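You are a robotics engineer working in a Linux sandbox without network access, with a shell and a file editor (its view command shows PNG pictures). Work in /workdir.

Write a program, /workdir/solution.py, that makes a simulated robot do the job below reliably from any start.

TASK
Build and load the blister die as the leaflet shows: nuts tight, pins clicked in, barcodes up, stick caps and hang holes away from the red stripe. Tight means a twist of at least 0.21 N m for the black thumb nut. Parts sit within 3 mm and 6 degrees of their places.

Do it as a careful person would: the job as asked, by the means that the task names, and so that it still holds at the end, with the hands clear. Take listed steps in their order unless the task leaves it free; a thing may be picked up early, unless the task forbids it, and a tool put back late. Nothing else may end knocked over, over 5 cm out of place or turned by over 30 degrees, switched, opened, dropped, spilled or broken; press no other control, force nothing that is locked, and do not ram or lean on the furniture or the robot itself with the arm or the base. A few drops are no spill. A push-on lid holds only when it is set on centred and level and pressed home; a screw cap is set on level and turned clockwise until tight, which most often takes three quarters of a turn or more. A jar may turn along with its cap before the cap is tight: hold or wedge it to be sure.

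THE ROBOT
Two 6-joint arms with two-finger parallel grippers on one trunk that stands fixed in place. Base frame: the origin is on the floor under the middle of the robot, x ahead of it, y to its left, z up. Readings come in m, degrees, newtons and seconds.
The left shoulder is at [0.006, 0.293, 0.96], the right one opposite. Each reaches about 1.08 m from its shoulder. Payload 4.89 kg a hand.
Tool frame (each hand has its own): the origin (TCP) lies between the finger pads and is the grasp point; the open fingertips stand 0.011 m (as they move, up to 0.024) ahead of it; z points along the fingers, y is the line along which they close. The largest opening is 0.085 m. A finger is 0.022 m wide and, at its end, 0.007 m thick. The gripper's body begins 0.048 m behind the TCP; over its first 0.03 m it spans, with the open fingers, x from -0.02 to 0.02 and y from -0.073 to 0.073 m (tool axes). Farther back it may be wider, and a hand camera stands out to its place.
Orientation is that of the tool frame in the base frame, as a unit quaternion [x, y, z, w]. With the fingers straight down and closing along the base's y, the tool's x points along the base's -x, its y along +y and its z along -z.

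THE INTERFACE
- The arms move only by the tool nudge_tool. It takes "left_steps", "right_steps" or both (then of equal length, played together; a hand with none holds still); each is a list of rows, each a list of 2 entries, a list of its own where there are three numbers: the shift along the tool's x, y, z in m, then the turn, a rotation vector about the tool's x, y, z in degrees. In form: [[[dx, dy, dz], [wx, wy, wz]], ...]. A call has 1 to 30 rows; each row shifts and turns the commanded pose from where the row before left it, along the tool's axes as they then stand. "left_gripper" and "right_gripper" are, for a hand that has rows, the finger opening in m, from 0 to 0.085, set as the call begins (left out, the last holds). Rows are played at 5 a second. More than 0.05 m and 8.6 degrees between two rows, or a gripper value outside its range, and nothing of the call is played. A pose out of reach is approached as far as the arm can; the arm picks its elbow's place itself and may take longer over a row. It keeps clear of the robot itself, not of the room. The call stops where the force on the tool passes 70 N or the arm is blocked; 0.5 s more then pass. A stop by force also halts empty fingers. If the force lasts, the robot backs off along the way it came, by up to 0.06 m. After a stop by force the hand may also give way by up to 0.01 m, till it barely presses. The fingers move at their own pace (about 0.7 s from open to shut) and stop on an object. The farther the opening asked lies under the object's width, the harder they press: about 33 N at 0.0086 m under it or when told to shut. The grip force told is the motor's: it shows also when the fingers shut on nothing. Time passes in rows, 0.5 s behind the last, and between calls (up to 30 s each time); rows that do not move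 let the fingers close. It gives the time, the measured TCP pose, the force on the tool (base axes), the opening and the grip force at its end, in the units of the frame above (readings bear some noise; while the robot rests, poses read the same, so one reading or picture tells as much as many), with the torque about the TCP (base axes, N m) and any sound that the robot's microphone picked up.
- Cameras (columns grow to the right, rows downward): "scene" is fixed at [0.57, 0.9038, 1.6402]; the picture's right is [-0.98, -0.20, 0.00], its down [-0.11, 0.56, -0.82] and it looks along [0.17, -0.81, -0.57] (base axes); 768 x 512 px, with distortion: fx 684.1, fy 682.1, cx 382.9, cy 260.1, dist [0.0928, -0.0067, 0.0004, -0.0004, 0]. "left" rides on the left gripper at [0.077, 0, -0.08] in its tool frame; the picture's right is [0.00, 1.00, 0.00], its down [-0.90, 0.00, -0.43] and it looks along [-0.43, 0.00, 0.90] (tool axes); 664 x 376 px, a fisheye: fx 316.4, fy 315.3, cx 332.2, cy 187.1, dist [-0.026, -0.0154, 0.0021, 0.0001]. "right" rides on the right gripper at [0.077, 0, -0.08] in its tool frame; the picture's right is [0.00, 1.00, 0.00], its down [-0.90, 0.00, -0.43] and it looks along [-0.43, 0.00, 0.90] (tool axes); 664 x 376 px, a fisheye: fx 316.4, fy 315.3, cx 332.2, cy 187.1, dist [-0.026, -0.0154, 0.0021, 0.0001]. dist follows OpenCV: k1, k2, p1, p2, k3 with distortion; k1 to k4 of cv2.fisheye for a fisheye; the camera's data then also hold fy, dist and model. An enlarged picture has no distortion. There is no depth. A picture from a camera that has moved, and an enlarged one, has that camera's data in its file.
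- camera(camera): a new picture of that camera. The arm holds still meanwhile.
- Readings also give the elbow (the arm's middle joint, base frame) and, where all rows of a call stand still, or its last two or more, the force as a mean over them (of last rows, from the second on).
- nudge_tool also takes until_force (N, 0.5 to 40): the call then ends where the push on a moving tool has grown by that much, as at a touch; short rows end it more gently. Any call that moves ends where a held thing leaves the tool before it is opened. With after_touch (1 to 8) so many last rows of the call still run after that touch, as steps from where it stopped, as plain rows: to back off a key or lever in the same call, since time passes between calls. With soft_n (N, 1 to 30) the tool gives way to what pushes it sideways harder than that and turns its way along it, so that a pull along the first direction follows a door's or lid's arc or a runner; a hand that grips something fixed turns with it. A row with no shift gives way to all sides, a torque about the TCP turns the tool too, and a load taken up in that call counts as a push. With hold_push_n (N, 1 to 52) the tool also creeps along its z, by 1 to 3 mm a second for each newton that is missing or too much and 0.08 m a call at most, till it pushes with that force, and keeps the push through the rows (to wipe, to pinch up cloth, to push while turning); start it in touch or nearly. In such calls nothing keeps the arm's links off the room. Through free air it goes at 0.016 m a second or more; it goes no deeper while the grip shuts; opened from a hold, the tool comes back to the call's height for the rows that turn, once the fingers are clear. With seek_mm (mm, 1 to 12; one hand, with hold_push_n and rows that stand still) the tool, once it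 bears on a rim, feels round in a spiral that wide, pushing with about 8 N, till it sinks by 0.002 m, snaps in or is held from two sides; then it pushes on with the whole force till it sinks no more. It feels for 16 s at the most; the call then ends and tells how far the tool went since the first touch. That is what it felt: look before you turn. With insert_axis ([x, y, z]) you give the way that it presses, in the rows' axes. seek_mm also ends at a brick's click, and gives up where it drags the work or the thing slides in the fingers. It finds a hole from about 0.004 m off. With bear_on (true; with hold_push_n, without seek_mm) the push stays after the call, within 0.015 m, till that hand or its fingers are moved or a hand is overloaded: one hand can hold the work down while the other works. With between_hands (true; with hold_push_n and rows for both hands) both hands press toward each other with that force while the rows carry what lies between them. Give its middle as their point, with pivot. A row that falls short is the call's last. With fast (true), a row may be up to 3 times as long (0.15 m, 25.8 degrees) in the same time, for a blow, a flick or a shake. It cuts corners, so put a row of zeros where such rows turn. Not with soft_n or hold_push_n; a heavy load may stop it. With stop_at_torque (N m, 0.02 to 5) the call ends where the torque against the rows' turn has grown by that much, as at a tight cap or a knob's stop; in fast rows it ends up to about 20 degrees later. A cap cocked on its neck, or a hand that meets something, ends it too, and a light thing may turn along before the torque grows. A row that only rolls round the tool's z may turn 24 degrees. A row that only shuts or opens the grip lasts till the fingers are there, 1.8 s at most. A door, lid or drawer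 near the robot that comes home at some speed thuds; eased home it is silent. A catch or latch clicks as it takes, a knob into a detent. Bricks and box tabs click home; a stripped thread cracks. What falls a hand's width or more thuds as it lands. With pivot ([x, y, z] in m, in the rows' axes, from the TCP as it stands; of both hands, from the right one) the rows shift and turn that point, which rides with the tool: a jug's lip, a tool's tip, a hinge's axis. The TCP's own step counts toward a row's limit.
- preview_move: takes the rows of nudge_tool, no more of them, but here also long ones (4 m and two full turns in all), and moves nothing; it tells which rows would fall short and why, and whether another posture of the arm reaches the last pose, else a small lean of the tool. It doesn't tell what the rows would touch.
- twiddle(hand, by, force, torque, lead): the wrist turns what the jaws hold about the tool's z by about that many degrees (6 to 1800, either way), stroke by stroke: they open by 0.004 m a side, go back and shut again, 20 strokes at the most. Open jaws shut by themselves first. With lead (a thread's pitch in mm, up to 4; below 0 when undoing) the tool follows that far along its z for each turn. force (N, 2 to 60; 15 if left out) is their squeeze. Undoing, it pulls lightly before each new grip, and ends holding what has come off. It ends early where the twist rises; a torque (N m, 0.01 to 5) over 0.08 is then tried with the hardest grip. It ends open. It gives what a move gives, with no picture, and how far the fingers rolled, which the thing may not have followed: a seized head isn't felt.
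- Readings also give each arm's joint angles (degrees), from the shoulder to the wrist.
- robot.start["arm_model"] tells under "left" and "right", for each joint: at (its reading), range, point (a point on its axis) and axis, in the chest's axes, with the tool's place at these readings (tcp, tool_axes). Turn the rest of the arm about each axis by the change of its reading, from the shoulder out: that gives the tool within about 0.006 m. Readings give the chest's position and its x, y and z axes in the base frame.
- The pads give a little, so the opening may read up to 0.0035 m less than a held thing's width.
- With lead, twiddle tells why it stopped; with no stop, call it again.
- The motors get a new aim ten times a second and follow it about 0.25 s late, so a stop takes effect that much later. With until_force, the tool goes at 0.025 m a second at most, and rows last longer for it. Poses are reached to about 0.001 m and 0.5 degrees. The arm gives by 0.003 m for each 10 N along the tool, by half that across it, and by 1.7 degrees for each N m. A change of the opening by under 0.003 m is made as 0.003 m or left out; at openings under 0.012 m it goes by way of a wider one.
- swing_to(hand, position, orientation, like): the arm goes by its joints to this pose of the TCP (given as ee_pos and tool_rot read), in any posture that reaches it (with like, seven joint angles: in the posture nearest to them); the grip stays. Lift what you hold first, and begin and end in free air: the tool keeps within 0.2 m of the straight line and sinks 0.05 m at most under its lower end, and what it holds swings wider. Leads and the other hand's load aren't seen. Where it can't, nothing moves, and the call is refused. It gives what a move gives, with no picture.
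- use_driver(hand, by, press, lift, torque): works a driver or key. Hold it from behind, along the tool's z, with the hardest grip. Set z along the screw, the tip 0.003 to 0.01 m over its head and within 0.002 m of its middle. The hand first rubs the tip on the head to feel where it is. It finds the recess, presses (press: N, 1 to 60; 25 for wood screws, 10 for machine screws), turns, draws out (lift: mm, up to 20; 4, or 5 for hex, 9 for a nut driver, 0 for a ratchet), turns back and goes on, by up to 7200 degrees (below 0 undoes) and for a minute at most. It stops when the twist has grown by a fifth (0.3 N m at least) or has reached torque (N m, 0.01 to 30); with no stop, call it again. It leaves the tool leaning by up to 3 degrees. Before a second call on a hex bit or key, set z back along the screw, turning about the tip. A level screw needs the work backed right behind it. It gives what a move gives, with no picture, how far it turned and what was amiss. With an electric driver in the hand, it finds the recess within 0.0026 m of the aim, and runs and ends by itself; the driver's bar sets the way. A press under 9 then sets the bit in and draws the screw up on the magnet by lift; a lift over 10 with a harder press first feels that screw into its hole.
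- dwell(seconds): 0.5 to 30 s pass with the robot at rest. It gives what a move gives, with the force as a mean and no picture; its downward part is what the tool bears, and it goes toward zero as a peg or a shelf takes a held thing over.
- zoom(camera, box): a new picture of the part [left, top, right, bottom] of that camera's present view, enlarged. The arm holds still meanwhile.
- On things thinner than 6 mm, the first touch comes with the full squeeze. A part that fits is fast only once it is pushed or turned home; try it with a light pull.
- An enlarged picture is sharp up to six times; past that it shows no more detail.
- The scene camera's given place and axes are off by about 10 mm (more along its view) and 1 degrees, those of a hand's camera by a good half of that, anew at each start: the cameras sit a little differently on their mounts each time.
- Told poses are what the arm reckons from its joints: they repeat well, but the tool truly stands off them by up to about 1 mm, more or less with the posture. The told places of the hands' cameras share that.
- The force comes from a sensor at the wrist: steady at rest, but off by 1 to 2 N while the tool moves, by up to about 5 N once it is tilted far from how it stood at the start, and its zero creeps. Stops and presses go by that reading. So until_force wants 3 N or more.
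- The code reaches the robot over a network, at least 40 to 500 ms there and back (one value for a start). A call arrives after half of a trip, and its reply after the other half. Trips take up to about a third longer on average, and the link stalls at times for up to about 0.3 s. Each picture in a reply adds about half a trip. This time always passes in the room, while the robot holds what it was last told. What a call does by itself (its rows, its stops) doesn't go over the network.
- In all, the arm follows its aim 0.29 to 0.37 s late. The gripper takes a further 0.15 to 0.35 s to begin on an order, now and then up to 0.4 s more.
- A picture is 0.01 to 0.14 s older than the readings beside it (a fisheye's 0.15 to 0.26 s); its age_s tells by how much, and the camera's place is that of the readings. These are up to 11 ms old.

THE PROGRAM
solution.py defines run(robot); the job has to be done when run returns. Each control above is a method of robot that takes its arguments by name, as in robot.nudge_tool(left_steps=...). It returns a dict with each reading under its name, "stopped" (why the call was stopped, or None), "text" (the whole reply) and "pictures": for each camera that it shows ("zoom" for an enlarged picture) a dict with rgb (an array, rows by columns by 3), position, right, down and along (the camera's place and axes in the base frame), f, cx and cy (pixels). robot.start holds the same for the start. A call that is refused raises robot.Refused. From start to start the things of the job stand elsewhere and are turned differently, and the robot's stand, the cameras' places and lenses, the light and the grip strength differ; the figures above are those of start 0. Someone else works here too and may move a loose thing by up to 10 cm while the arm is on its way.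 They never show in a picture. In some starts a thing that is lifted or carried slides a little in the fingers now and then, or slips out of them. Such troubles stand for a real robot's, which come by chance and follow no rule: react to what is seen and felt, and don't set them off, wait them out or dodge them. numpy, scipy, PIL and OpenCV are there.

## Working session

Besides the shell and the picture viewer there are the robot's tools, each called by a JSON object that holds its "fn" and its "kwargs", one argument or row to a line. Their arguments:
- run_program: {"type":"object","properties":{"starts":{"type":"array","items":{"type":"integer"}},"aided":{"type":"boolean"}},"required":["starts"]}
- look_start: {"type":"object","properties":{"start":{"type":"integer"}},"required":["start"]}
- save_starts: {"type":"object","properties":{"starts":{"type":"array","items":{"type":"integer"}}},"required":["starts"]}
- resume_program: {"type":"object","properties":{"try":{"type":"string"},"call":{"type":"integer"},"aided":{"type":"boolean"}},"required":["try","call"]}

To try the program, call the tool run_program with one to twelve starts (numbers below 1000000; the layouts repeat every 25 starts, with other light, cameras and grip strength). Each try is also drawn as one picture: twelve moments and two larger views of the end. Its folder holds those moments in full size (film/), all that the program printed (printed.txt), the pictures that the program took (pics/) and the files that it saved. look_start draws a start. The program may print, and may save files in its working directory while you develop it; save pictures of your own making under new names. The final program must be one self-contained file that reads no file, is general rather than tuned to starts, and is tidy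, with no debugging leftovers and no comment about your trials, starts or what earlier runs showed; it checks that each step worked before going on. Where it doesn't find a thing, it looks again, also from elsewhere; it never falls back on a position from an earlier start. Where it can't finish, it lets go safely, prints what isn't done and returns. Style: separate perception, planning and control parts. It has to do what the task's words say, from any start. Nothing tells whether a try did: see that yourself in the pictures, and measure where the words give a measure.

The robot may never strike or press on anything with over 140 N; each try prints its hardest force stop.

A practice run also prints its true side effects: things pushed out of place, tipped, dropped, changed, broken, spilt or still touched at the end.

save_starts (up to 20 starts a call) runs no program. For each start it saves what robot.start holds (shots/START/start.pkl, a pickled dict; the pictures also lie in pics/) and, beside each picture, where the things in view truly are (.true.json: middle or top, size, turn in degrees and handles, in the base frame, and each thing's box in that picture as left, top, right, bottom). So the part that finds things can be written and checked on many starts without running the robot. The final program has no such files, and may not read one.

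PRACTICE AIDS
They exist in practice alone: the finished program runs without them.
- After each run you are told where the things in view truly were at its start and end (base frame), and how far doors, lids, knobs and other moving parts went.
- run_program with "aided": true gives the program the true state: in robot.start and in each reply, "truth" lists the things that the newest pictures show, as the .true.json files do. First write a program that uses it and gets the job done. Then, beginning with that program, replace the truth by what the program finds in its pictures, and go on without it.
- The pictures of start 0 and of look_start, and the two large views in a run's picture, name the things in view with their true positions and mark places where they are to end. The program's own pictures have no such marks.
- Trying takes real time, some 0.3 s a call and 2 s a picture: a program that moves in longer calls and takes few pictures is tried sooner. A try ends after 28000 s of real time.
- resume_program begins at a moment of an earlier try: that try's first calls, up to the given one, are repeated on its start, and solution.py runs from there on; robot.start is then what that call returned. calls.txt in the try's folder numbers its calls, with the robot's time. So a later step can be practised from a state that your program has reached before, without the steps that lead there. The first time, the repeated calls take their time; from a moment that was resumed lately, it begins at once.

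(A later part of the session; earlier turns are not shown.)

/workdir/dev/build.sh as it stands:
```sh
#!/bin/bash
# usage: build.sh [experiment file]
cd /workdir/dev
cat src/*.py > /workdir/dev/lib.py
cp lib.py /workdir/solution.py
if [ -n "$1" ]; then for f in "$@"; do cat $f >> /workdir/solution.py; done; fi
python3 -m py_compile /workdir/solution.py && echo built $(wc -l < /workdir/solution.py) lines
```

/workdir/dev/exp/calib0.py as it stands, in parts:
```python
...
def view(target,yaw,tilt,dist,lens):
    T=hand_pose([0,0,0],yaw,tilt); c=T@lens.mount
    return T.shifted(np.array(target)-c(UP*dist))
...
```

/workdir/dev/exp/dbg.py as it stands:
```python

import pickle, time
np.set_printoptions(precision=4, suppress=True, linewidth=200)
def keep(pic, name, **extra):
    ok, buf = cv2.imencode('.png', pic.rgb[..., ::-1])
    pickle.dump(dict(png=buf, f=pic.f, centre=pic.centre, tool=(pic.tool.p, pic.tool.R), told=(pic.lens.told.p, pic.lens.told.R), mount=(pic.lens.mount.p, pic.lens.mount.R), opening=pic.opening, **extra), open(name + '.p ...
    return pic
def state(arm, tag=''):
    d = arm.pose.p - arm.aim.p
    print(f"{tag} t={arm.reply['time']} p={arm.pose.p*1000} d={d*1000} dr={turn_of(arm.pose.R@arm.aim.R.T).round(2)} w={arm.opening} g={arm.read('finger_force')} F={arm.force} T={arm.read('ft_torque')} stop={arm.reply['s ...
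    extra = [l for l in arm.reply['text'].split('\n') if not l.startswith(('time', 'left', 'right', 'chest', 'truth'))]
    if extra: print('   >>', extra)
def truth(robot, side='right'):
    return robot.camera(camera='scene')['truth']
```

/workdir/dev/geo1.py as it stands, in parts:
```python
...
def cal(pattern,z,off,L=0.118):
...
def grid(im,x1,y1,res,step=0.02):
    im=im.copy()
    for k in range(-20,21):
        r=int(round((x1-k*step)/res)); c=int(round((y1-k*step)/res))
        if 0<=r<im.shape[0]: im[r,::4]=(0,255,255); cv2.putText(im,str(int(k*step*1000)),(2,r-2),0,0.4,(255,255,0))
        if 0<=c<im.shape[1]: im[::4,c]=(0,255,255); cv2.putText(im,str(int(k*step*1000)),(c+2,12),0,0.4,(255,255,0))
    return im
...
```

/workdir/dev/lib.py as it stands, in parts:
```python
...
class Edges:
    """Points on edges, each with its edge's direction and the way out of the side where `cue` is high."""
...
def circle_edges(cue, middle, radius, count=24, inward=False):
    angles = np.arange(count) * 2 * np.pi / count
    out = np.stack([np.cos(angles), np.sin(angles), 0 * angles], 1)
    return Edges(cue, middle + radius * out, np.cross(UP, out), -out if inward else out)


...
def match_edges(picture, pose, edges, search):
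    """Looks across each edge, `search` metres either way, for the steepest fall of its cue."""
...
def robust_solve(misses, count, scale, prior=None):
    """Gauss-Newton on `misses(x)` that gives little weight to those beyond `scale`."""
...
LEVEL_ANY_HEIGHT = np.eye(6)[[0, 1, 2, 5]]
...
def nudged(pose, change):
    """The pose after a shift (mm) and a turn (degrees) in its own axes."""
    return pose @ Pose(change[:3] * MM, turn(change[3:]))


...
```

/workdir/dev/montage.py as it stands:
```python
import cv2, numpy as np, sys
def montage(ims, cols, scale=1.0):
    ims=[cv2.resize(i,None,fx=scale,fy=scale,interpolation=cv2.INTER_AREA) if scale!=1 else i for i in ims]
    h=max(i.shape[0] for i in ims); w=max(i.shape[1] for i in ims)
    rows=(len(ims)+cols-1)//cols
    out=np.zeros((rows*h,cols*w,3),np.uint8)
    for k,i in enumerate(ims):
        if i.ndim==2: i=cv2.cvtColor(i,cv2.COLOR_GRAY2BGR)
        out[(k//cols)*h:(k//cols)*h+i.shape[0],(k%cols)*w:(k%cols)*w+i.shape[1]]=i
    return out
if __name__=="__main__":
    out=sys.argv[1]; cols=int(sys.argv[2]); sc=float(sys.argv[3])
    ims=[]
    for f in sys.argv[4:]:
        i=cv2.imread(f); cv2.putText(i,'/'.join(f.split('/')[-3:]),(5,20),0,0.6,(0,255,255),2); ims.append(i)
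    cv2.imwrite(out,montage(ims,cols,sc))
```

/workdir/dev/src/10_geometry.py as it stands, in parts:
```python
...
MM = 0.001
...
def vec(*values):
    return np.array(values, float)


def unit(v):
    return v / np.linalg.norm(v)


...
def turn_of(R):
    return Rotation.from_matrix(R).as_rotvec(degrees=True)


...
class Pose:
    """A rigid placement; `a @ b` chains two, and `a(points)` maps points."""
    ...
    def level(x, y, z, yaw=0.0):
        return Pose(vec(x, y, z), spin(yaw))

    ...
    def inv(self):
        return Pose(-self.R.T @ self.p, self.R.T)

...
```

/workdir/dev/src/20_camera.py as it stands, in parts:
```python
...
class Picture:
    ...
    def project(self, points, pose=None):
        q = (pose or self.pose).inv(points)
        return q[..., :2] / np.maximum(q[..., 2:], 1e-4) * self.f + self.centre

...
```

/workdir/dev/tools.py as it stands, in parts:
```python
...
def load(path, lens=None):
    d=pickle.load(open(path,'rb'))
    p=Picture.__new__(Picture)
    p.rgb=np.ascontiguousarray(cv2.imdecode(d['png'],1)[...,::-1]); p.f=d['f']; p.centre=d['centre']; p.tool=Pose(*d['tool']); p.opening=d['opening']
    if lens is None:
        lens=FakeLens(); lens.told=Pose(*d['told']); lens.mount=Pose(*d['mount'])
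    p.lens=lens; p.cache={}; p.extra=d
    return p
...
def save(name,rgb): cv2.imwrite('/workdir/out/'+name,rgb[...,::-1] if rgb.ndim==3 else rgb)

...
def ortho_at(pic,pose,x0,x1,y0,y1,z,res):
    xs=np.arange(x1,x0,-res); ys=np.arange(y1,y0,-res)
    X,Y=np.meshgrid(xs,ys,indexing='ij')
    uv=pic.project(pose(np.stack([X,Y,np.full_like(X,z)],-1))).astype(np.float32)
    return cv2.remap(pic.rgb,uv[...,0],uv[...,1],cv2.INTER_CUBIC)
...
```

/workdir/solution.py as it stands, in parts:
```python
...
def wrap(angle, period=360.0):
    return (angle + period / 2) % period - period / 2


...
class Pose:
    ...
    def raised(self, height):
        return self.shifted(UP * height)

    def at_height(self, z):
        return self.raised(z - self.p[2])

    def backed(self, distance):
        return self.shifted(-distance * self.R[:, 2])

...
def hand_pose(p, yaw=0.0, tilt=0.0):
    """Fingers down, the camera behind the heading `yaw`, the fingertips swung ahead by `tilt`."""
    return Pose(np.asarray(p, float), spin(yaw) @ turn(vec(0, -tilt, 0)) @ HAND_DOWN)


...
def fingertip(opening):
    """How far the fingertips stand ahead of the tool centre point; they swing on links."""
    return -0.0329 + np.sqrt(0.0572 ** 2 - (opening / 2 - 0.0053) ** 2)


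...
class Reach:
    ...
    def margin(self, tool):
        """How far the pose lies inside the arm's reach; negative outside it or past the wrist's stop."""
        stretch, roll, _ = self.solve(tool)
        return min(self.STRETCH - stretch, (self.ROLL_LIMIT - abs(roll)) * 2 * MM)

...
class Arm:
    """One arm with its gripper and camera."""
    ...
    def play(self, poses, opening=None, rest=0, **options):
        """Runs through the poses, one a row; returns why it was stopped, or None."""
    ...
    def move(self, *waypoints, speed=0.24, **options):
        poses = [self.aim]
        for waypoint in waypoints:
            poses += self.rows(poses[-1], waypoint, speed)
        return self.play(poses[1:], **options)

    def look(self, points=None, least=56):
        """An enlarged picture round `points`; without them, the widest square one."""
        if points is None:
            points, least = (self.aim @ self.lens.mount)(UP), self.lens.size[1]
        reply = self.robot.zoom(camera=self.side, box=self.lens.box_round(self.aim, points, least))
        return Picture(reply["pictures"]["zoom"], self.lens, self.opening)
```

View /workdir/out/a.png

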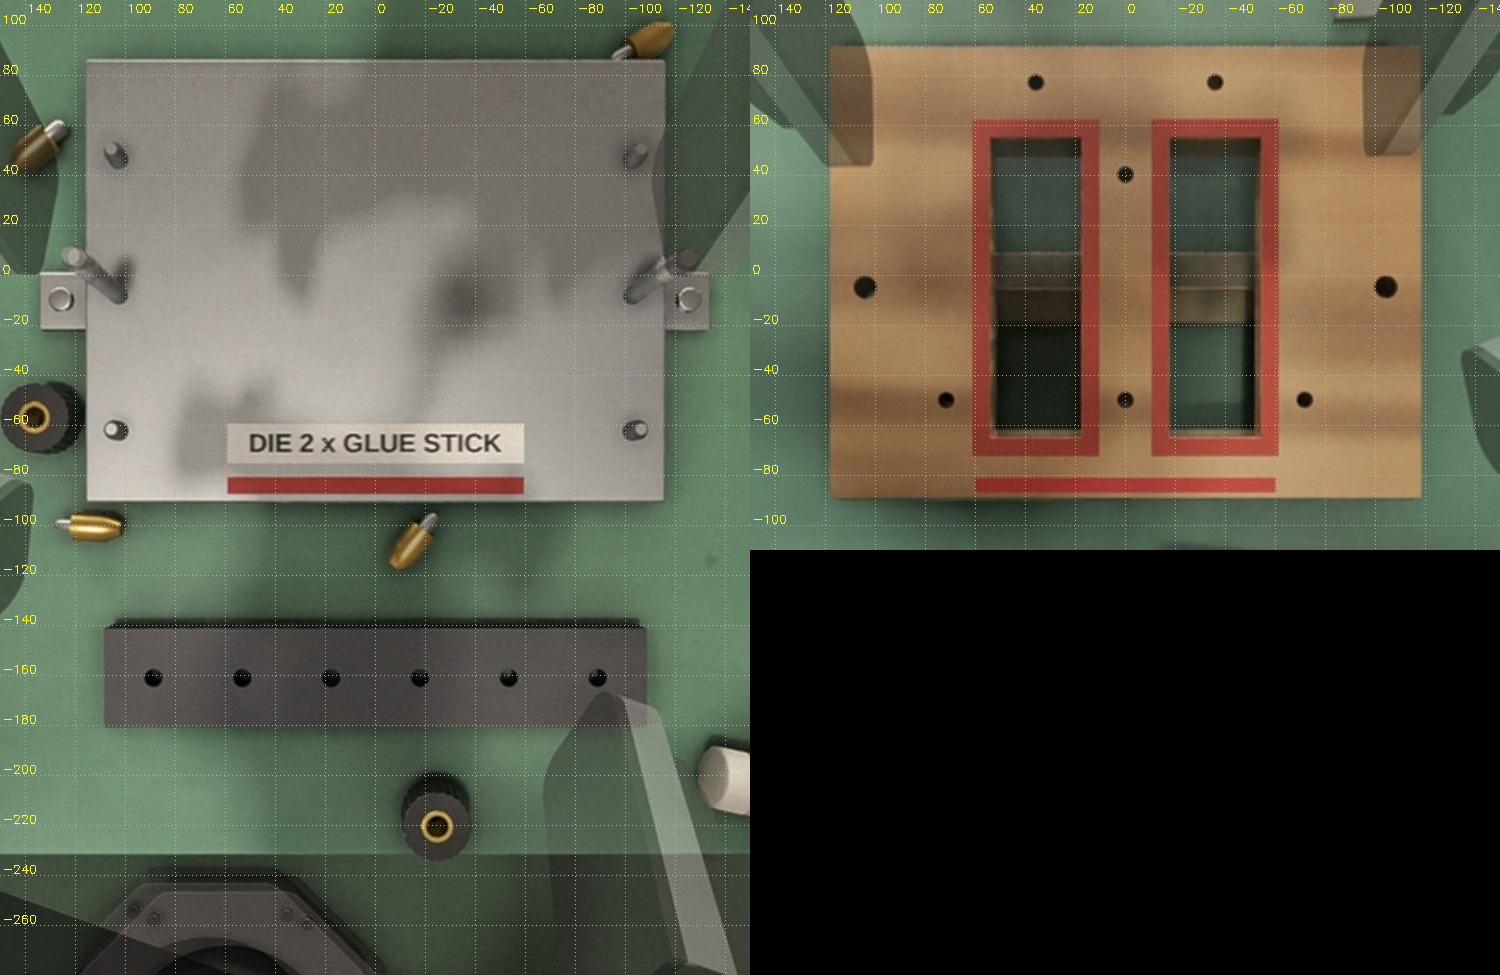

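```bash
cd /workdir/dev; cat > geo2.py <<'EOF'
from geo1 import *
def ba(ps,pose,feats,freef=True,verbose=True):
    # feats: list of (name, fn(params)->edges list, init params, freedom)
    lens=ps[0].lens; vals=[np.array(f[2],float) for f in feats]; fs=np.zeros(3); f0=[p.f for p in ps]; c0=[p.centre.copy() for p in ps]
    for it,search in enumerate((5,3,1.5,1.0)):
        obs=[]
        for p in ps:
            for k,f in enumerate(feats):
                es=f[1](vals[k])
                for j,e in enumerate(es):
                    m=match_edges(p,pose,[e],search*MM)
                    if m.found.sum()<max(3,0.5*len(e.points)): continue
                    idx=[int(np.argmin(np.linalg.norm(e.points-q,axis=1))) for q in m.points[m.found]]
                    obs.append((p,k,j,idx,m.normals[m.found],m.offsets[m.found]))
        sizes=np.cumsum([0]+[len(v) for v in vals])
        def f(x):
            mount=nudged(lens.mount,x[:6]); pl=nudged(pose,x[6:10]@LEVEL_ANY_HEIGHT)
            E=[ft[1](vals[k]+x[13+sizes[k]:13+sizes[k+1]]) for k,ft in enumerate(feats)]
            r=[]
            for p,k,j,idx,n,o in obs:
                uv=p.project(pl(E[k][j].points[idx]),p.tool@mount)
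                uv=(uv-p.centre)*(1+x[10]/100*freef)+p.centre
                r.append((uv*n).sum(1)-o)
            return np.concatenate(r)
        x=robust_solve(f,13+sizes[-1],max(0.5,search/2))
        r=f(x)
        lens.mount=nudged(lens.mount,x[:6]); pose=nudged(pose,x[6:10]@LEVEL_ANY_HEIGHT)
        for p in ps: p.f*=1+x[10]/100*freef
        vals=[v+x[13+sizes[k]:13+sizes[k+1]] for k,v in enumerate(vals)]
    d=lens.told.inv@lens.mount
    print('p80',np.percentile(abs(r),80).round(3),'f',ps[0].f/f0[0],d.p*1000,turn_of(d.R),pose.p,round(pose.yaw,3))
    if verbose:
        for ft,v in zip(feats,vals): print('  ',ft[0],v.round(2))
    return pose,vals
def rect(cue,cx,cy,z,sx,sy,n=(8,16),inward=False):
    mid=vec(cx,cy,z)*MM; x=vec(sx/2,0,0)*MM; y=vec(0,sy/2,0)*MM; out=[]
    for o,s,k in ((x,y,n[1]),(-x,y,n[1]),(y,x,n[0]),(-y,x,n[0])):
        t=np.linspace(-0.8,0.8,k)[:,None]
        out.append(Edges(cue,mid+o+t*s,np.tile(unit(s),(k,1)),np.tile(unit(o)*(-1 if inward else 1),(k,1))))
    return out
hole=lambda v:[circle_edges('light',v[:3]*MM,v[3]*MM,16,inward=True)]
if __name__=='__main__':
  for s in (0,3):
   for freef in (0,1):
    ps,pose=cal(f'/workdir/runs/008_start{s}/cr*.pk',0.7523,0.02)
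    feats=[('stripe',lambda v:rect('red',-84,0,0,v[0],v[1],(4,30)),[6,118])]
    x0={0:-161,3:-161}[s]
    if s==0:
        a=np.mean([ortho_at(ps[i],pose,-0.28,0.11,-0.15,0.15,0,0.0005) for i in (2,6)],0).astype(np.uint8); save('a.png',grid(a,0.11,0.15,0.0005))
    if s==3:
        feats+=[(f'hole{k}',hole,[x0,(k-2.5)*35.5,0,3.5]) for k in range(6)]
        feats+=[('nut',lambda v:[circle_edges('yellow',v[:3]*MM,v[3]*MM,16)],[-218,-25,4,6]),('nut',lambda v:[circle_edges('yellow',v[:3]*MM,v[3]*MM,16)],[-57,135,4,6])]
        ba(ps,pose,feats,freef)
EOF
python3 geo2.py
```

```text
[ 0.8626 -0.1987  0.7523] 0.3260690290815711 0.37112039470164293 [-5.1261 -1.5383 -8.1477] [-0.1846  0.6016 -0.1547]
[ 0.8626 -0.1987  0.7523] 0.3260690290815711 0.37112039470164293 [-5.1261 -1.5383 -8.1477] [-0.1846  0.6016 -0.1547]
[ 0.8621 -0.2001  0.7523] -0.23008677206217718 0.31477961961044226 [-1.4804  0.8518 16.4545] [ 0.4859 -0.4121  0.3718]
p80 0.4 f 1.0 [-1.4389  0.9712 14.2433] [ 0.4792 -0.4249  0.2061] [ 0.8619 -0.1999  0.7528] -0.071
   stripe [  6.32 118.74]
   hole0 [-161.55  -89.57   -0.61    3.27]
   hole1 [-161.58  -53.75   -0.64    3.16]
   hole2 [-161.6   -17.91   -0.63    3.15]
   hole3 [-161.67   17.9    -0.69    3.16]
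   hole4 [-161.61   53.71   -0.49    3.19]
   hole5 [-161.56   89.48   -0.37    3.22]
   nut [-219.74  -24.4     3.34    4.06]
   nut [-57.07 135.72   3.61   4.14]
[ 0.8621 -0.2001  0.7523] -0.23008677206217718 0.31477961961044226 [-1.4804  0.8518 16.4545] [ 0.4859 -0.4121  0.3718]
p80 0.381 f 0.9882966155211073 [-1.4616  1.0954 13.9241] [ 0.5075 -0.4282  0.2636] [ 0.8617 -0.2     0.7528] -0.126
   stripe [  6.4  120.23]
   hole0 [-162.43  -90.62   -0.47    3.26]
   hole1 [-162.54  -54.38   -0.59    3.18]
   hole2 [-162.62  -18.13   -0.65    3.18]
   hole3 [-162.65   18.13   -0.67    3.18]
   hole4 [-162.51   54.38   -0.48    3.22]
   hole5 [-162.41   90.53   -0.34    3.26]
   nut [-221.42  -24.7     3.41    4.09]
   nut [-56.77 137.35   3.85   4.18]
```

View /workdir/out/a.png

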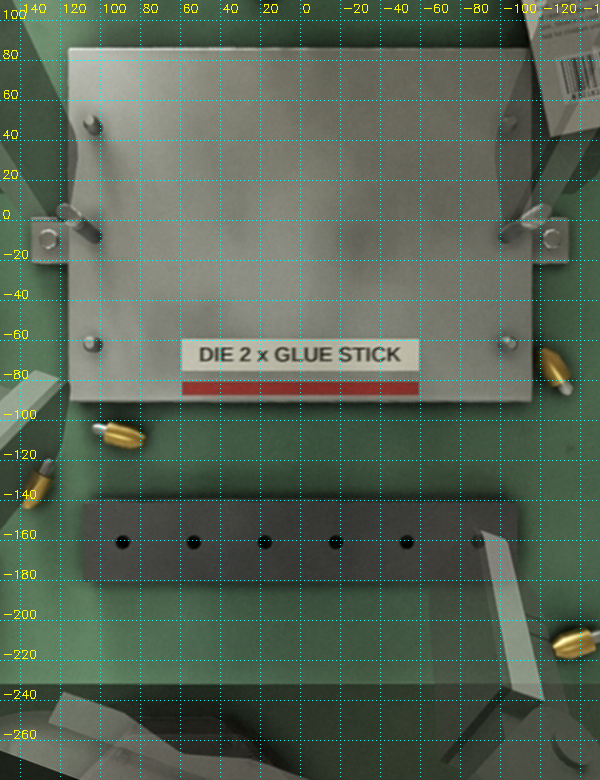

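```bash
cd /workdir/dev; cat > geo3.py <<'EOF'
from geo2 import *
for freef in (0,1):
    ps,pose=cal(f'/workdir/runs/008_start3/cr*.pk',0.7523,0.02)
    ps+=[load(f,ps[0].lens) for f in glob.glob('/workdir/runs/007_start3/sr*.pk')+['/workdir/runs/008_start3/sr.pk']]
    feats=[('stripe',lambda v:rect('red',-84,0,0,v[0],v[1],(4,30)),[6,118])]
    feats+=[(f'hole{k}',hole,[-161,(k-2.5)*35.5,0,3.5]) for k in range(6)]
    feats+=[('nut',lambda v:[circle_edges('yellow',v[:3]*MM,v[3]*MM,16,inward=True)],q) for q in ([-219,-25,4,4],[-57,135,4,4])]
    ba(ps,pose,feats,freef)
for freef in (0,1):
    ps,pose=cal(f'/workdir/runs/008_start3/cl*.pk',0.77,0.07,0.12)
    ps+=[load(f,ps[0].lens) for f in glob.glob('/workdir/runs/007_start3/sl*.pk')+['/workdir/runs/008_start3/sl.pk']]
    feats=[('stripe',lambda v:rect('red',-84,0,0,v[0],v[1],(4,30)),[6,120])]
    feats+=[('frame',lambda v:rect('red',*v[:2],0,*v[2:],(20,10)),[-5,y,134,50]) for y in (-36,36)]
    feats+=[('hole',hole,q) for q in ([77,36,0,3.2],[77,-36,0,3.2],[40,0,0,3.2],[-50,0,0,3.2],[-50,72,0,3.2],[-50,-72,0,3.2],[-5,104,0,4.5],[-5,-104,0,4.5])]
    ba(ps,pose,feats,freef)
EOF
python3 geo3.py
```

```text
[ 0.8621 -0.2001  0.7523] -0.23008677206217718 0.31477961961044226 [-1.4804  0.8518 16.4545] [ 0.4859 -0.4121  0.3718]
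p80 0.471 f 1.0 [-1.3968  1.132  12.9425] [ 0.5113 -0.4347  0.0787] [ 0.8619 -0.1998  0.7528] 0.047
   stripe [  6.3  119.28]
   hole0 [-161.88  -89.95   -0.52    3.27]
   hole1 [-161.94  -53.98   -0.56    3.18]
   hole2 [-161.98  -17.99   -0.53    3.17]
   hole3 [-162.05   18.     -0.61    3.17]
   hole4 [-161.94   53.96   -0.34    3.16]
   hole5 [-161.9    89.9    -0.23    3.15]
   nut [-220.6   -24.72    2.91    2.15]
   nut [-57.14 136.69   3.26   2.  ]
[ 0.8621 -0.2001  0.7523] -0.23008677206217718 0.31477961961044226 [-1.4804  0.8518 16.4545] [ 0.4859 -0.4121  0.3718]
p80 0.441 f 0.9959311895304276 [-1.3388  1.0574 14.3596] [ 0.4982 -0.4467  0.0828] [ 0.8619 -0.1998  0.7528] 0.042
   stripe [  6.3  119.15]
   hole0 [-161.8   -89.9    -0.56    3.27]
   hole1 [-161.87  -53.96   -0.64    3.19]
   hole2 [-161.91  -17.99   -0.66    3.17]
   hole3 [-161.97   17.97   -0.72    3.17]
   hole4 [-161.87   53.91   -0.42    3.16]
   hole5 [-161.83   89.82   -0.25    3.15]
   nut [-220.49  -24.69    2.71    2.15]
   nut [-57.06 136.89   2.37   1.94]
[0.9001 0.1313 0.77  ] -0.6197357938591495 0.4210222027724342 [-0.4995 -0.9462 -0.6726] [ 0.0855 -0.04   -0.5624]
p80 0.3 f 1.0 [-0.49   -0.7631  0.2745] [ 0.0779 -0.039  -0.0802] [0.9005 0.1312 0.7704] -1.084
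   stripe [  5.65 119.28]
   frame [ -5.26 -35.71 133.74  50.21]
   frame [ -5.22  35.65 133.82  50.21]
   hole [76.53 35.76 -0.28  2.43]
   hole [ 76.49 -35.75  -0.26   2.56]
   hole [39.76 -0.02 -0.13  2.49]
   hole [-50.02  -0.06   0.     2.65]
   hole [-49.95  71.53  -0.28   2.46]
   hole [-49.98 -71.53  -0.31   2.42]
   hole [ -5.02 103.81  -0.49   4.02]
   hole [  -5.06 -103.86   -0.26    3.79]
[0.9001 0.1313 0.77  ] -0.6197357938591495 0.4210222027724342 [-0.4995 -0.9462 -0.6726] [ 0.0855 -0.04   -0.5624]
p80 0.3 f 0.9989013677792664 [-0.5045 -0.6598  0.4157] [ 0.0954 -0.0359 -0.0779] [0.9005 0.1312 0.7705] -1.085
   stripe [  5.64 119.31]
   frame [ -5.25 -35.72 133.77  50.22]
   frame [ -5.21  35.65 133.85  50.22]
   hole [76.59 35.78 -0.31  2.43]
   hole [ 76.53 -35.76  -0.29   2.56]
   hole [39.79 -0.02 -0.15  2.5 ]
   hole [-50.02  -0.06  -0.03   2.65]
   hole [-49.96  71.57  -0.34   2.45]
   hole [-49.99 -71.55  -0.33   2.42]
   hole [ -5.01 103.86  -0.55   4.03]
   hole [  -5.05 -103.92   -0.3     3.79]
```

```bash
cd /workdir/dev; cat > geo4.py <<'EOF'
from geo2 import *
ps,pose=cal(f'/workdir/runs/008_start3/cr*.pk',0.7523,0.02)
ps+=[load(f,ps[0].lens) for f in glob.glob('/workdir/runs/007_start3/sr*.pk')+['/workdir/runs/008_start3/sr.pk']]
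feats=[('stripe',lambda v:rect('red',-84,0,0,v[0],v[1],(4,30)),[6,118])]
feats+=[(f'hole{k}',hole,[-161,(k-2.5)*35.5,0,3.5]) for k in range(6)]
pose,_=ba(ps,pose,feats,0,False)
pose=pose@Pose.level(-0.006,0,0)
ims=[]
for (x,y,h) in ((0,0.104,0.05),(0,-0.104,0.05),(-0.055,0.104,0.012),(0.055,-0.104,0.012)):
    for i in (1,2,3,5,6,7):
        p=ps[i]; c=p.project(pose(vec(x,y,h/2))); S=260; k=4.0 if h>0.02 else 8.0
        M=np.array([[k,0,S/2-k*c[0]],[0,k,S/2-k*c[1]]]); im=cv2.warpAffine(p.rgb,M,(S,S),flags=cv2.INTER_CUBIC)
        im=np.clip((im.astype(float)-np.median(im))*1.8+128,0,255).astype(np.uint8)
        for z in ((0,0.04,0.045,0.05) if h>0.02 else (0,0.005,0.01)):
            q=(p.project(pose(vec(x,y,z)))-c)*k+S/2; cv2.circle(im,(int(q[0]),int(q[1])),2,(255,0,0),-1)
        q=(p.project(pose(circle_edges('',vec(x,y,0),0.004).points))-c)*k+S/2
        for a in q: cv2.circle(im,(int(a[0]),int(a[1])),1,(0,255,255),-1)
        ims.append(im)
save('a.png',montage(ims,6))
EOF
python3 geo4.py
```

```text
[ 0.8621 -0.2001  0.7523] -0.23008677206217718 0.31477961961044226 [-1.4804  0.8518 16.4545] [ 0.4859 -0.4121  0.3718]
p80 0.36 f 1.0 [-1.3838  1.1402 12.9258] [ 0.5123 -0.4375  0.0732] [ 0.8619 -0.1998  0.7528] 0.052
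```

View /workdir/out/a.png

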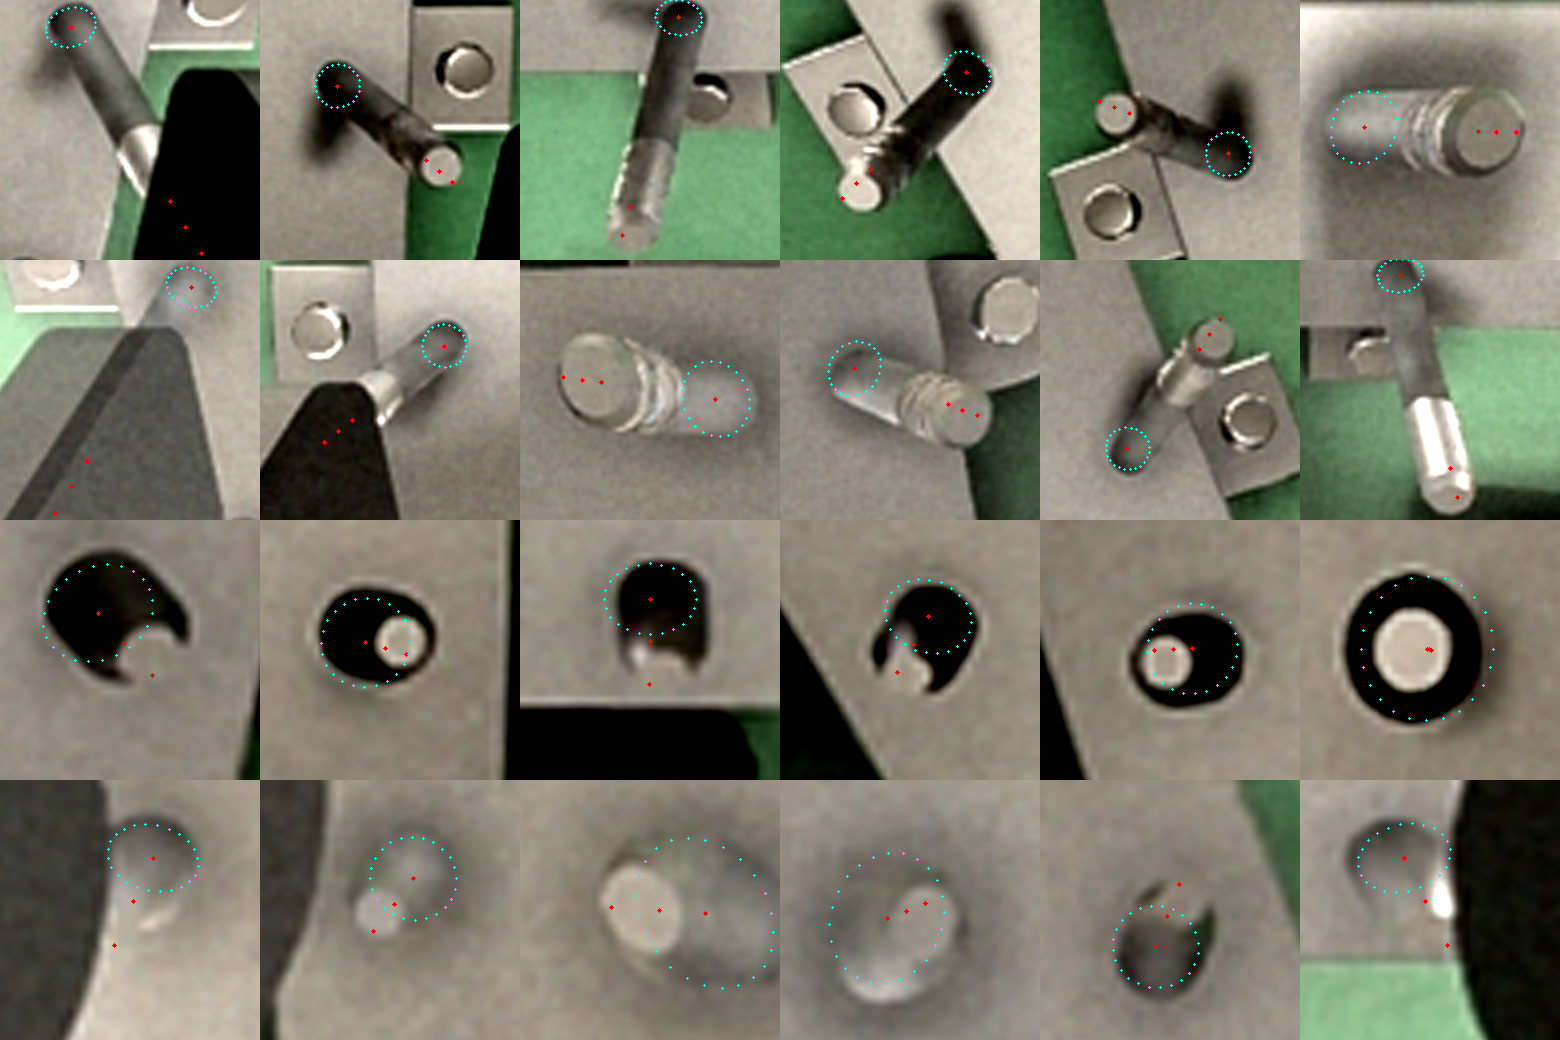

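```bash
cd /workdir/dev
cat > exp/grip1.py <<'EOF'
def find(robot,name,near):
    T=[t for t in robot.camera(camera='right')['truth'] if t['name']==name]
    t=min(T,key=lambda t:np.linalg.norm(np.array(t['centre'])[:2]-near[:2])); return t
def run(robot):
    R = Arm(robot, 'right')
    T=robot.start['truth']
    hard = robot.start['left_ee_pos'][1]>0.05
    for name,W,top,widths in (('trial card',0.058,0.758,(0.0577,0.057) if not hard else (0.056,0.0)),('trial blister',0.05,0.771,(0.0495,0.048) if not hard else (0.046,0.0))):
        things=sorted({tuple(t['centre']):t for t in T if t['name']==name}.values(),key=lambda t:t['centre'][0])
        for t,w in zip(things,widths):
            yaw=wrap(t['yaw']+90,180); c=vec(*t['centre'][:2],top-0.004)
            for tilt in (0,10,20,25):
                G=hand_pose(c,yaw,tilt).backed(fingertip(W))
                if R.reach.margin(G.raised(0.04))>0.003: break
            R.move(R.aim.at_height(0.88),G.at_height(0.88),G.raised(0.04),opening=W+0.014)
            R.move(G,speed=0.04,rest=1); state(R,f'{name} {w} tilt {tilt}')
            R.play([],opening=w,rest=6); state(R,'closed')
            R.move(G.raised(0.04),speed=0.05,rest=3); state(R,'lifted')
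            print('   truth',{k:v for k,v in find(robot,name,c).items() if k not in('box','name')})
            keep(R.look(),f'{name}{w}')
            R.move(G.raised(0.001),speed=0.04,rest=1)
            R.play([],opening=W+0.014,rest=4)
            R.move(G.raised(0.05),speed=0.1)
    R.move(R.aim.at_height(0.9))
EOF
sed -i 's/    print(f"{tag} t=.*/    print(f"{tag} t={arm.reply[\x27time\x27]} p={(arm.pose.p*1000).round(1)} w={arm.opening} g={arm.read(\x27finger_force\x27)} F={arm.force} T={arm.read(\x27ft_torque\x27)}")/' exp/dbg.py
./build.sh exp/dbg.py exp/grip1.py
```

```text
built 536 lines
```

{"fn": "run_program", "kwargs": {
  "starts": [7,4],
  "aided": true
}}

```text
start 7: the program ran to its end; ended at 72 s after 37 calls; force stops 0; side effects: none; picture: runs/009_start7/film.png
truly, at the start (base frame, m): nest board middle [0.871, 0.089, 0.765], turned -93.0 degrees; riser bar middle [0.648, 0.097, 0.752], turned 9.0 degrees; trial blister middle [0.683, -0.448, 0.755], turned 83.0 degrees; trial glue stick middle [0.738, -0.59, 0.752], turned -6.0 degrees; trial card middle [0.851, -0.474, 0.758], turned -73.0 degrees; riser bar middle [0.72, 0.094, 0.752], turned -4.0 degrees; trial blister middle [0.936, -0.69, 0.755], turned -85.0 degrees; trial glue stick middle [0.766, -0.786, 0.752], turned -81.0 degrees; trial card middle [0.855, -0.578, 0.758], turned -98.0 degrees; guide pin middle [0.742, -0.045, 0.746], turned 85.0 degrees; guide pin middle [0.602, -0.215, 0.746], turned 83.0 degrees; guide pin middle [0.925, -0.287, 0.746], turned 171.0 degrees; guide pin middle [0.911, -0.128, 0.746], turned 60.0 degrees; guide pin middle [0.655, -0.543, 0.746], turned -77.0 degrees; guide pin middle [0.71, -0.359, 0.746], turned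 59.0 degrees; black thumb nut middle [0.661, -0.062, 0.748], turned 29.0 degrees
truly, at the end (base frame, m): nest board middle [0.871, 0.089, 0.765], turned -93.0 degrees; riser bar middle [0.648, 0.097, 0.752], turned 9.0 degrees; trial blister middle [0.682, -0.448, 0.755], turned 83.0 degrees; trial glue stick middle [0.738, -0.59, 0.752], turned -6.0 degrees; trial card middle [0.851, -0.474, 0.758], turned -73.0 degrees; riser bar middle [0.72, 0.094, 0.752], turned -4.0 degrees; trial blister middle [0.936, -0.69, 0.755], turned -85.0 degrees; trial glue stick middle [0.766, -0.786, 0.752], turned -81.0 degrees; trial card middle [0.855, -0.578, 0.758], turned -98.0 degrees; guide pin middle [0.742, -0.045, 0.746], turned 85.0 degrees; guide pin middle [0.602, -0.215, 0.746], turned 83.0 degrees; guide pin middle [0.925, -0.287, 0.746], turned 171.0 degrees; guide pin middle [0.911, -0.128, 0.746], turned 60.0 degrees; guide pin middle [0.655, -0.543, 0.746], turned -77.0 degrees; guide pin middle [0.71, -0.359, 0.746], turned 59.0 degrees; black thumb nut middle [0.661, -0.062, 0.748], turned 29.0 degrees
trial card 0.0577 tilt 0 t=5.4 p=[ 851.1 -474.1  773.2] w=0.0724 g=0.1 F=[ 0.9 -0.6  0.8] T=[0.09, 0.14, 0.02]
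closed t=8.0 p=[ 851.1 -474.1  773.3] w=0.0584 g=0.1 F=[ 1.1 -0.3  0.8] T=[0.05, 0.17, 0.02]
lifted t=10.5 p=[ 850.9 -474.1  813. ] w=0.0584 g=0.0 F=[ 1.  -0.1  0. ] T=[0.03, 0.16, 0.01]
   truth {'centre': [0.851, -0.474, 0.758], 'size': [0.058, 0.15, 0.001], 'yaw': -73.0, 'tilt': 0, 'foot_top_z': [0.758, 0.759]}
trial card 0.057 tilt 0 t=22.6 p=[ 855.  -578.6  773.4] w=0.0724 g=0.1 F=[0.8 0.3 0.1] T=[-0.02, 0.1, 0.0]
closed t=25.3 p=[ 855.  -578.6  773.5] w=0.058 g=2.2 F=[0.9 0.6 0.2] T=[-0.06, 0.12, 0.0]
lifted t=28.0 p=[ 854.8 -578.5  812.7] w=0.058 g=1.8 F=[ 1.   0.3 -0.3] T=[-0.02, 0.15, -0.02]
   truth {'centre': [0.854, -0.578, 0.798], 'size': [0.058, 0.15, 0.001], 'yaw': -98.0, 'tilt': 0, 'foot_top_z': [0.797, 0.798]}
trial blister 0.0495 tilt 0 t=40.2 p=[ 682.8 -448.1  787. ] w=0.0636 g=0.1 F=[ 1.3 -0.1  0.9] T=[0.02, 0.17, -0.01]
closed t=42.6 p=[ 682.8 -448.1  787.2] w=0.05 g=0.5 F=[ 1.4 -0.2  0.9] T=[0.03, 0.17, -0.01]
lifted t=45.2 p=[ 682.5 -448.3  827.3] w=0.05 g=0.2 F=[ 0.6  0.  -0.5] T=[0.0, 0.08, 0.0]
   truth {'centre': [0.682, -0.448, 0.795], 'size': [0.05, 0.134, 0.031], 'yaw': 83.0, 'tilt': 0, 'foot_top_z': [0.78, 0.811]}
trial blister 0.048 tilt 10 t=57.9 p=[ 932.2 -690.8  787.1] w=0.064 g=0.1 F=[ 1.6 -0.6  0.7] T=[0.11, 0.24, 0.04]
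closed t=60.4 p=[ 932.2 -690.8  787.3] w=0.0484 g=1.0 F=[ 1.4 -0.6  1.1] T=[0.13, 0.19, 0.04]
lifted t=63.0 p=[ 932.  -690.9  826.9] w=0.0484 g=1.2 F=[ 0.8 -0.2 -0.3] T=[0.03, 0.12, 0.01]
   truth {'centre': [0.936, -0.69, 0.795], 'size': [0.05, 0.134, 0.031], 'yaw': -85.0, 'tilt': 0, 'foot_top_z': [0.779, 0.81]}

start 4: the program ran to its end; ended at 61 s after 37 calls; force stops 0; side effects: wj die blister2 broken; picture: runs/009_start4/film.png
truly, at the start (base frame, m): nest board middle [0.869, 0.079, 0.765], turned -90.0 degrees; riser bar middle [0.645, 0.086, 0.752], turned -169.0 degrees; trial blister middle [0.669, -0.424, 0.755], turned 84.0 degrees; trial glue stick middle [0.895, -0.735, 0.752], turned 158.0 degrees; trial card middle [0.896, -0.499, 0.758], turned -93.0 degrees; riser bar middle [0.722, 0.136, 0.752], turned 4.0 degrees; trial blister middle [0.703, -0.558, 0.755], turned -90.0 degrees; trial glue stick middle [0.744, -0.764, 0.752], turned -162.0 degrees; trial card middle [0.879, -0.625, 0.758], turned -81.0 degrees; guide pin middle [0.583, -0.152, 0.746], turned -41.0 degrees; guide pin middle [0.652, -0.04, 0.746], turned 33.0 degrees; guide pin middle [0.777, -0.46, 0.746], turned -71.0 degrees; guide pin middle [0.733, -0.048, 0.746], turned 76.0 degrees; guide pin middle [0.849, -0.405, 0.746], turned 4.0 degrees; guide pin middle [0.99, -0.238, 0.746], turned -70.0 degrees; black thumb nut middle [0.707, -0.143, 0.748], turned 59.0 degrees
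truly, at the end (base frame, m): nest board middle [0.869, 0.079, 0.765], turned -90.0 degrees; riser bar middle [0.645, 0.086, 0.752], turned -169.0 degrees; trial blister middle [0.669, -0.425, 0.755], turned 84.0 degrees; trial glue stick middle [0.895, -0.735, 0.752], turned 158.0 degrees; trial card middle [0.896, -0.5, 0.758], turned -93.0 degrees; riser bar middle [0.722, 0.136, 0.752], turned 4.0 degrees; trial blister middle [0.703, -0.558, 0.755], turned -90.0 degrees; trial glue stick middle [0.744, -0.764, 0.752], turned -162.0 degrees; trial card middle [0.879, -0.625, 0.758], turned -81.0 degrees; guide pin middle [0.583, -0.152, 0.746], turned -41.0 degrees; guide pin middle [0.652, -0.04, 0.746], turned 33.0 degrees; guide pin middle [0.777, -0.46, 0.746], turned -71.0 degrees; guide pin middle [0.733, -0.048, 0.746], turned 76.0 degrees; guide pin middle [0.849, -0.405, 0.746], turned 4.0 degrees; guide pin middle [0.99, -0.238, 0.746], turned -70.0 degrees; black thumb nut middle [0.707, -0.143, 0.748], turned 59.0 degrees
trial card 0.056 tilt 0 t=5.6 p=[ 878.4 -624.7  772.8] w=0.0724 g=0.1 F=[-0.2 -0.5  0.2] T=[0.07, -0.03, 0.0]
closed t=7.8 p=[ 878.5 -624.7  773.1] w=0.058 g=4.8 F=[ 0.1 -0.6  0.4] T=[0.09, -0.01, 0.01]
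lifted t=10.1 p=[ 878.5 -624.5  812.7] w=0.058 g=4.7 F=[-0.3 -0.7 -1.4] T=[0.11, -0.04, 0.0]
   truth {'centre': [0.879, -0.625, 0.798], 'size': [0.058, 0.15, 0.001], 'yaw': -81.0, 'tilt': 0, 'foot_top_z': [0.798, 0.799]}
trial card 0.0 tilt 0 t=19.7 p=[ 895.6 -498.8  771.9] w=0.0724 g=0.0 F=[ 0.  -0.5 -0.1] T=[0.08, -0.01, 0.0]
closed t=22.1 p=[ 895.6 -498.8  772.3] w=0.058 g=39.6 F=[-0.2 -0.4 -0.2] T=[0.07, -0.02, -0.01]
lifted t=24.4 p=[ 895.5 -498.7  811.9] w=0.058 g=40.2 F=[-0.8 -0.5 -0.4] T=[0.05, -0.11, -0.01]
   truth {'centre': [0.896, -0.499, 0.798], 'size': [0.058, 0.15, 0.001], 'yaw': -93.0, 'tilt': 1, 'foot_top_z': [0.798, 0.799]}
trial blister 0.046 tilt 0 t=34.4 p=[ 668.7 -423.9  786.7] w=0.0644 g=0.0 F=[-0.2  0.  -0.4] T=[-0.01, -0.03, 0.0]
closed t=37.0 p=[ 668.7 -424.   787.2] w=0.0461 g=3.2 F=[-0.4  0.  -0.1] T=[-0.01, -0.03, 0.0]
lifted t=39.3 p=[ 668.3 -424.1  826.3] w=0.0461 g=3.4 F=[-0.2 -0.2 -0.8] T=[0.03, -0.03, -0.01]
   truth {'centre': [0.669, -0.425, 0.795], 'size': [0.05, 0.134, 0.031], 'yaw': 84.0, 'tilt': 0, 'foot_top_z': [0.779, 0.81]}
trial blister 0.0 tilt 0 t=48.7 p=[ 702.3 -557.7  786.5] w=0.0641 g=0.0 F=[-0.1 -0.4 -0.3] T=[0.06, -0.01, -0.01]
closed t=51.8 p=[ 702.7 -557.4  787.8] w=0.038 g=35.6 F=[-1.3  0.5  5.7] T=[0.07, 0.23, -0.02]
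   >> ['heard: crack']
lifted t=54.0 p=[ 702.7 -558.3  826.6] w=0.038 g=36.1 F=[-0.5 -0.1 -0.8] T=[0.01, -0.08, -0.01]
   truth {'centre': [0.704, -0.559, 0.794], 'size': [0.05, 0.134, 0.031], 'yaw': -90.0, 'tilt': 0, 'foot_top_z': [0.778, 0.81]}
```

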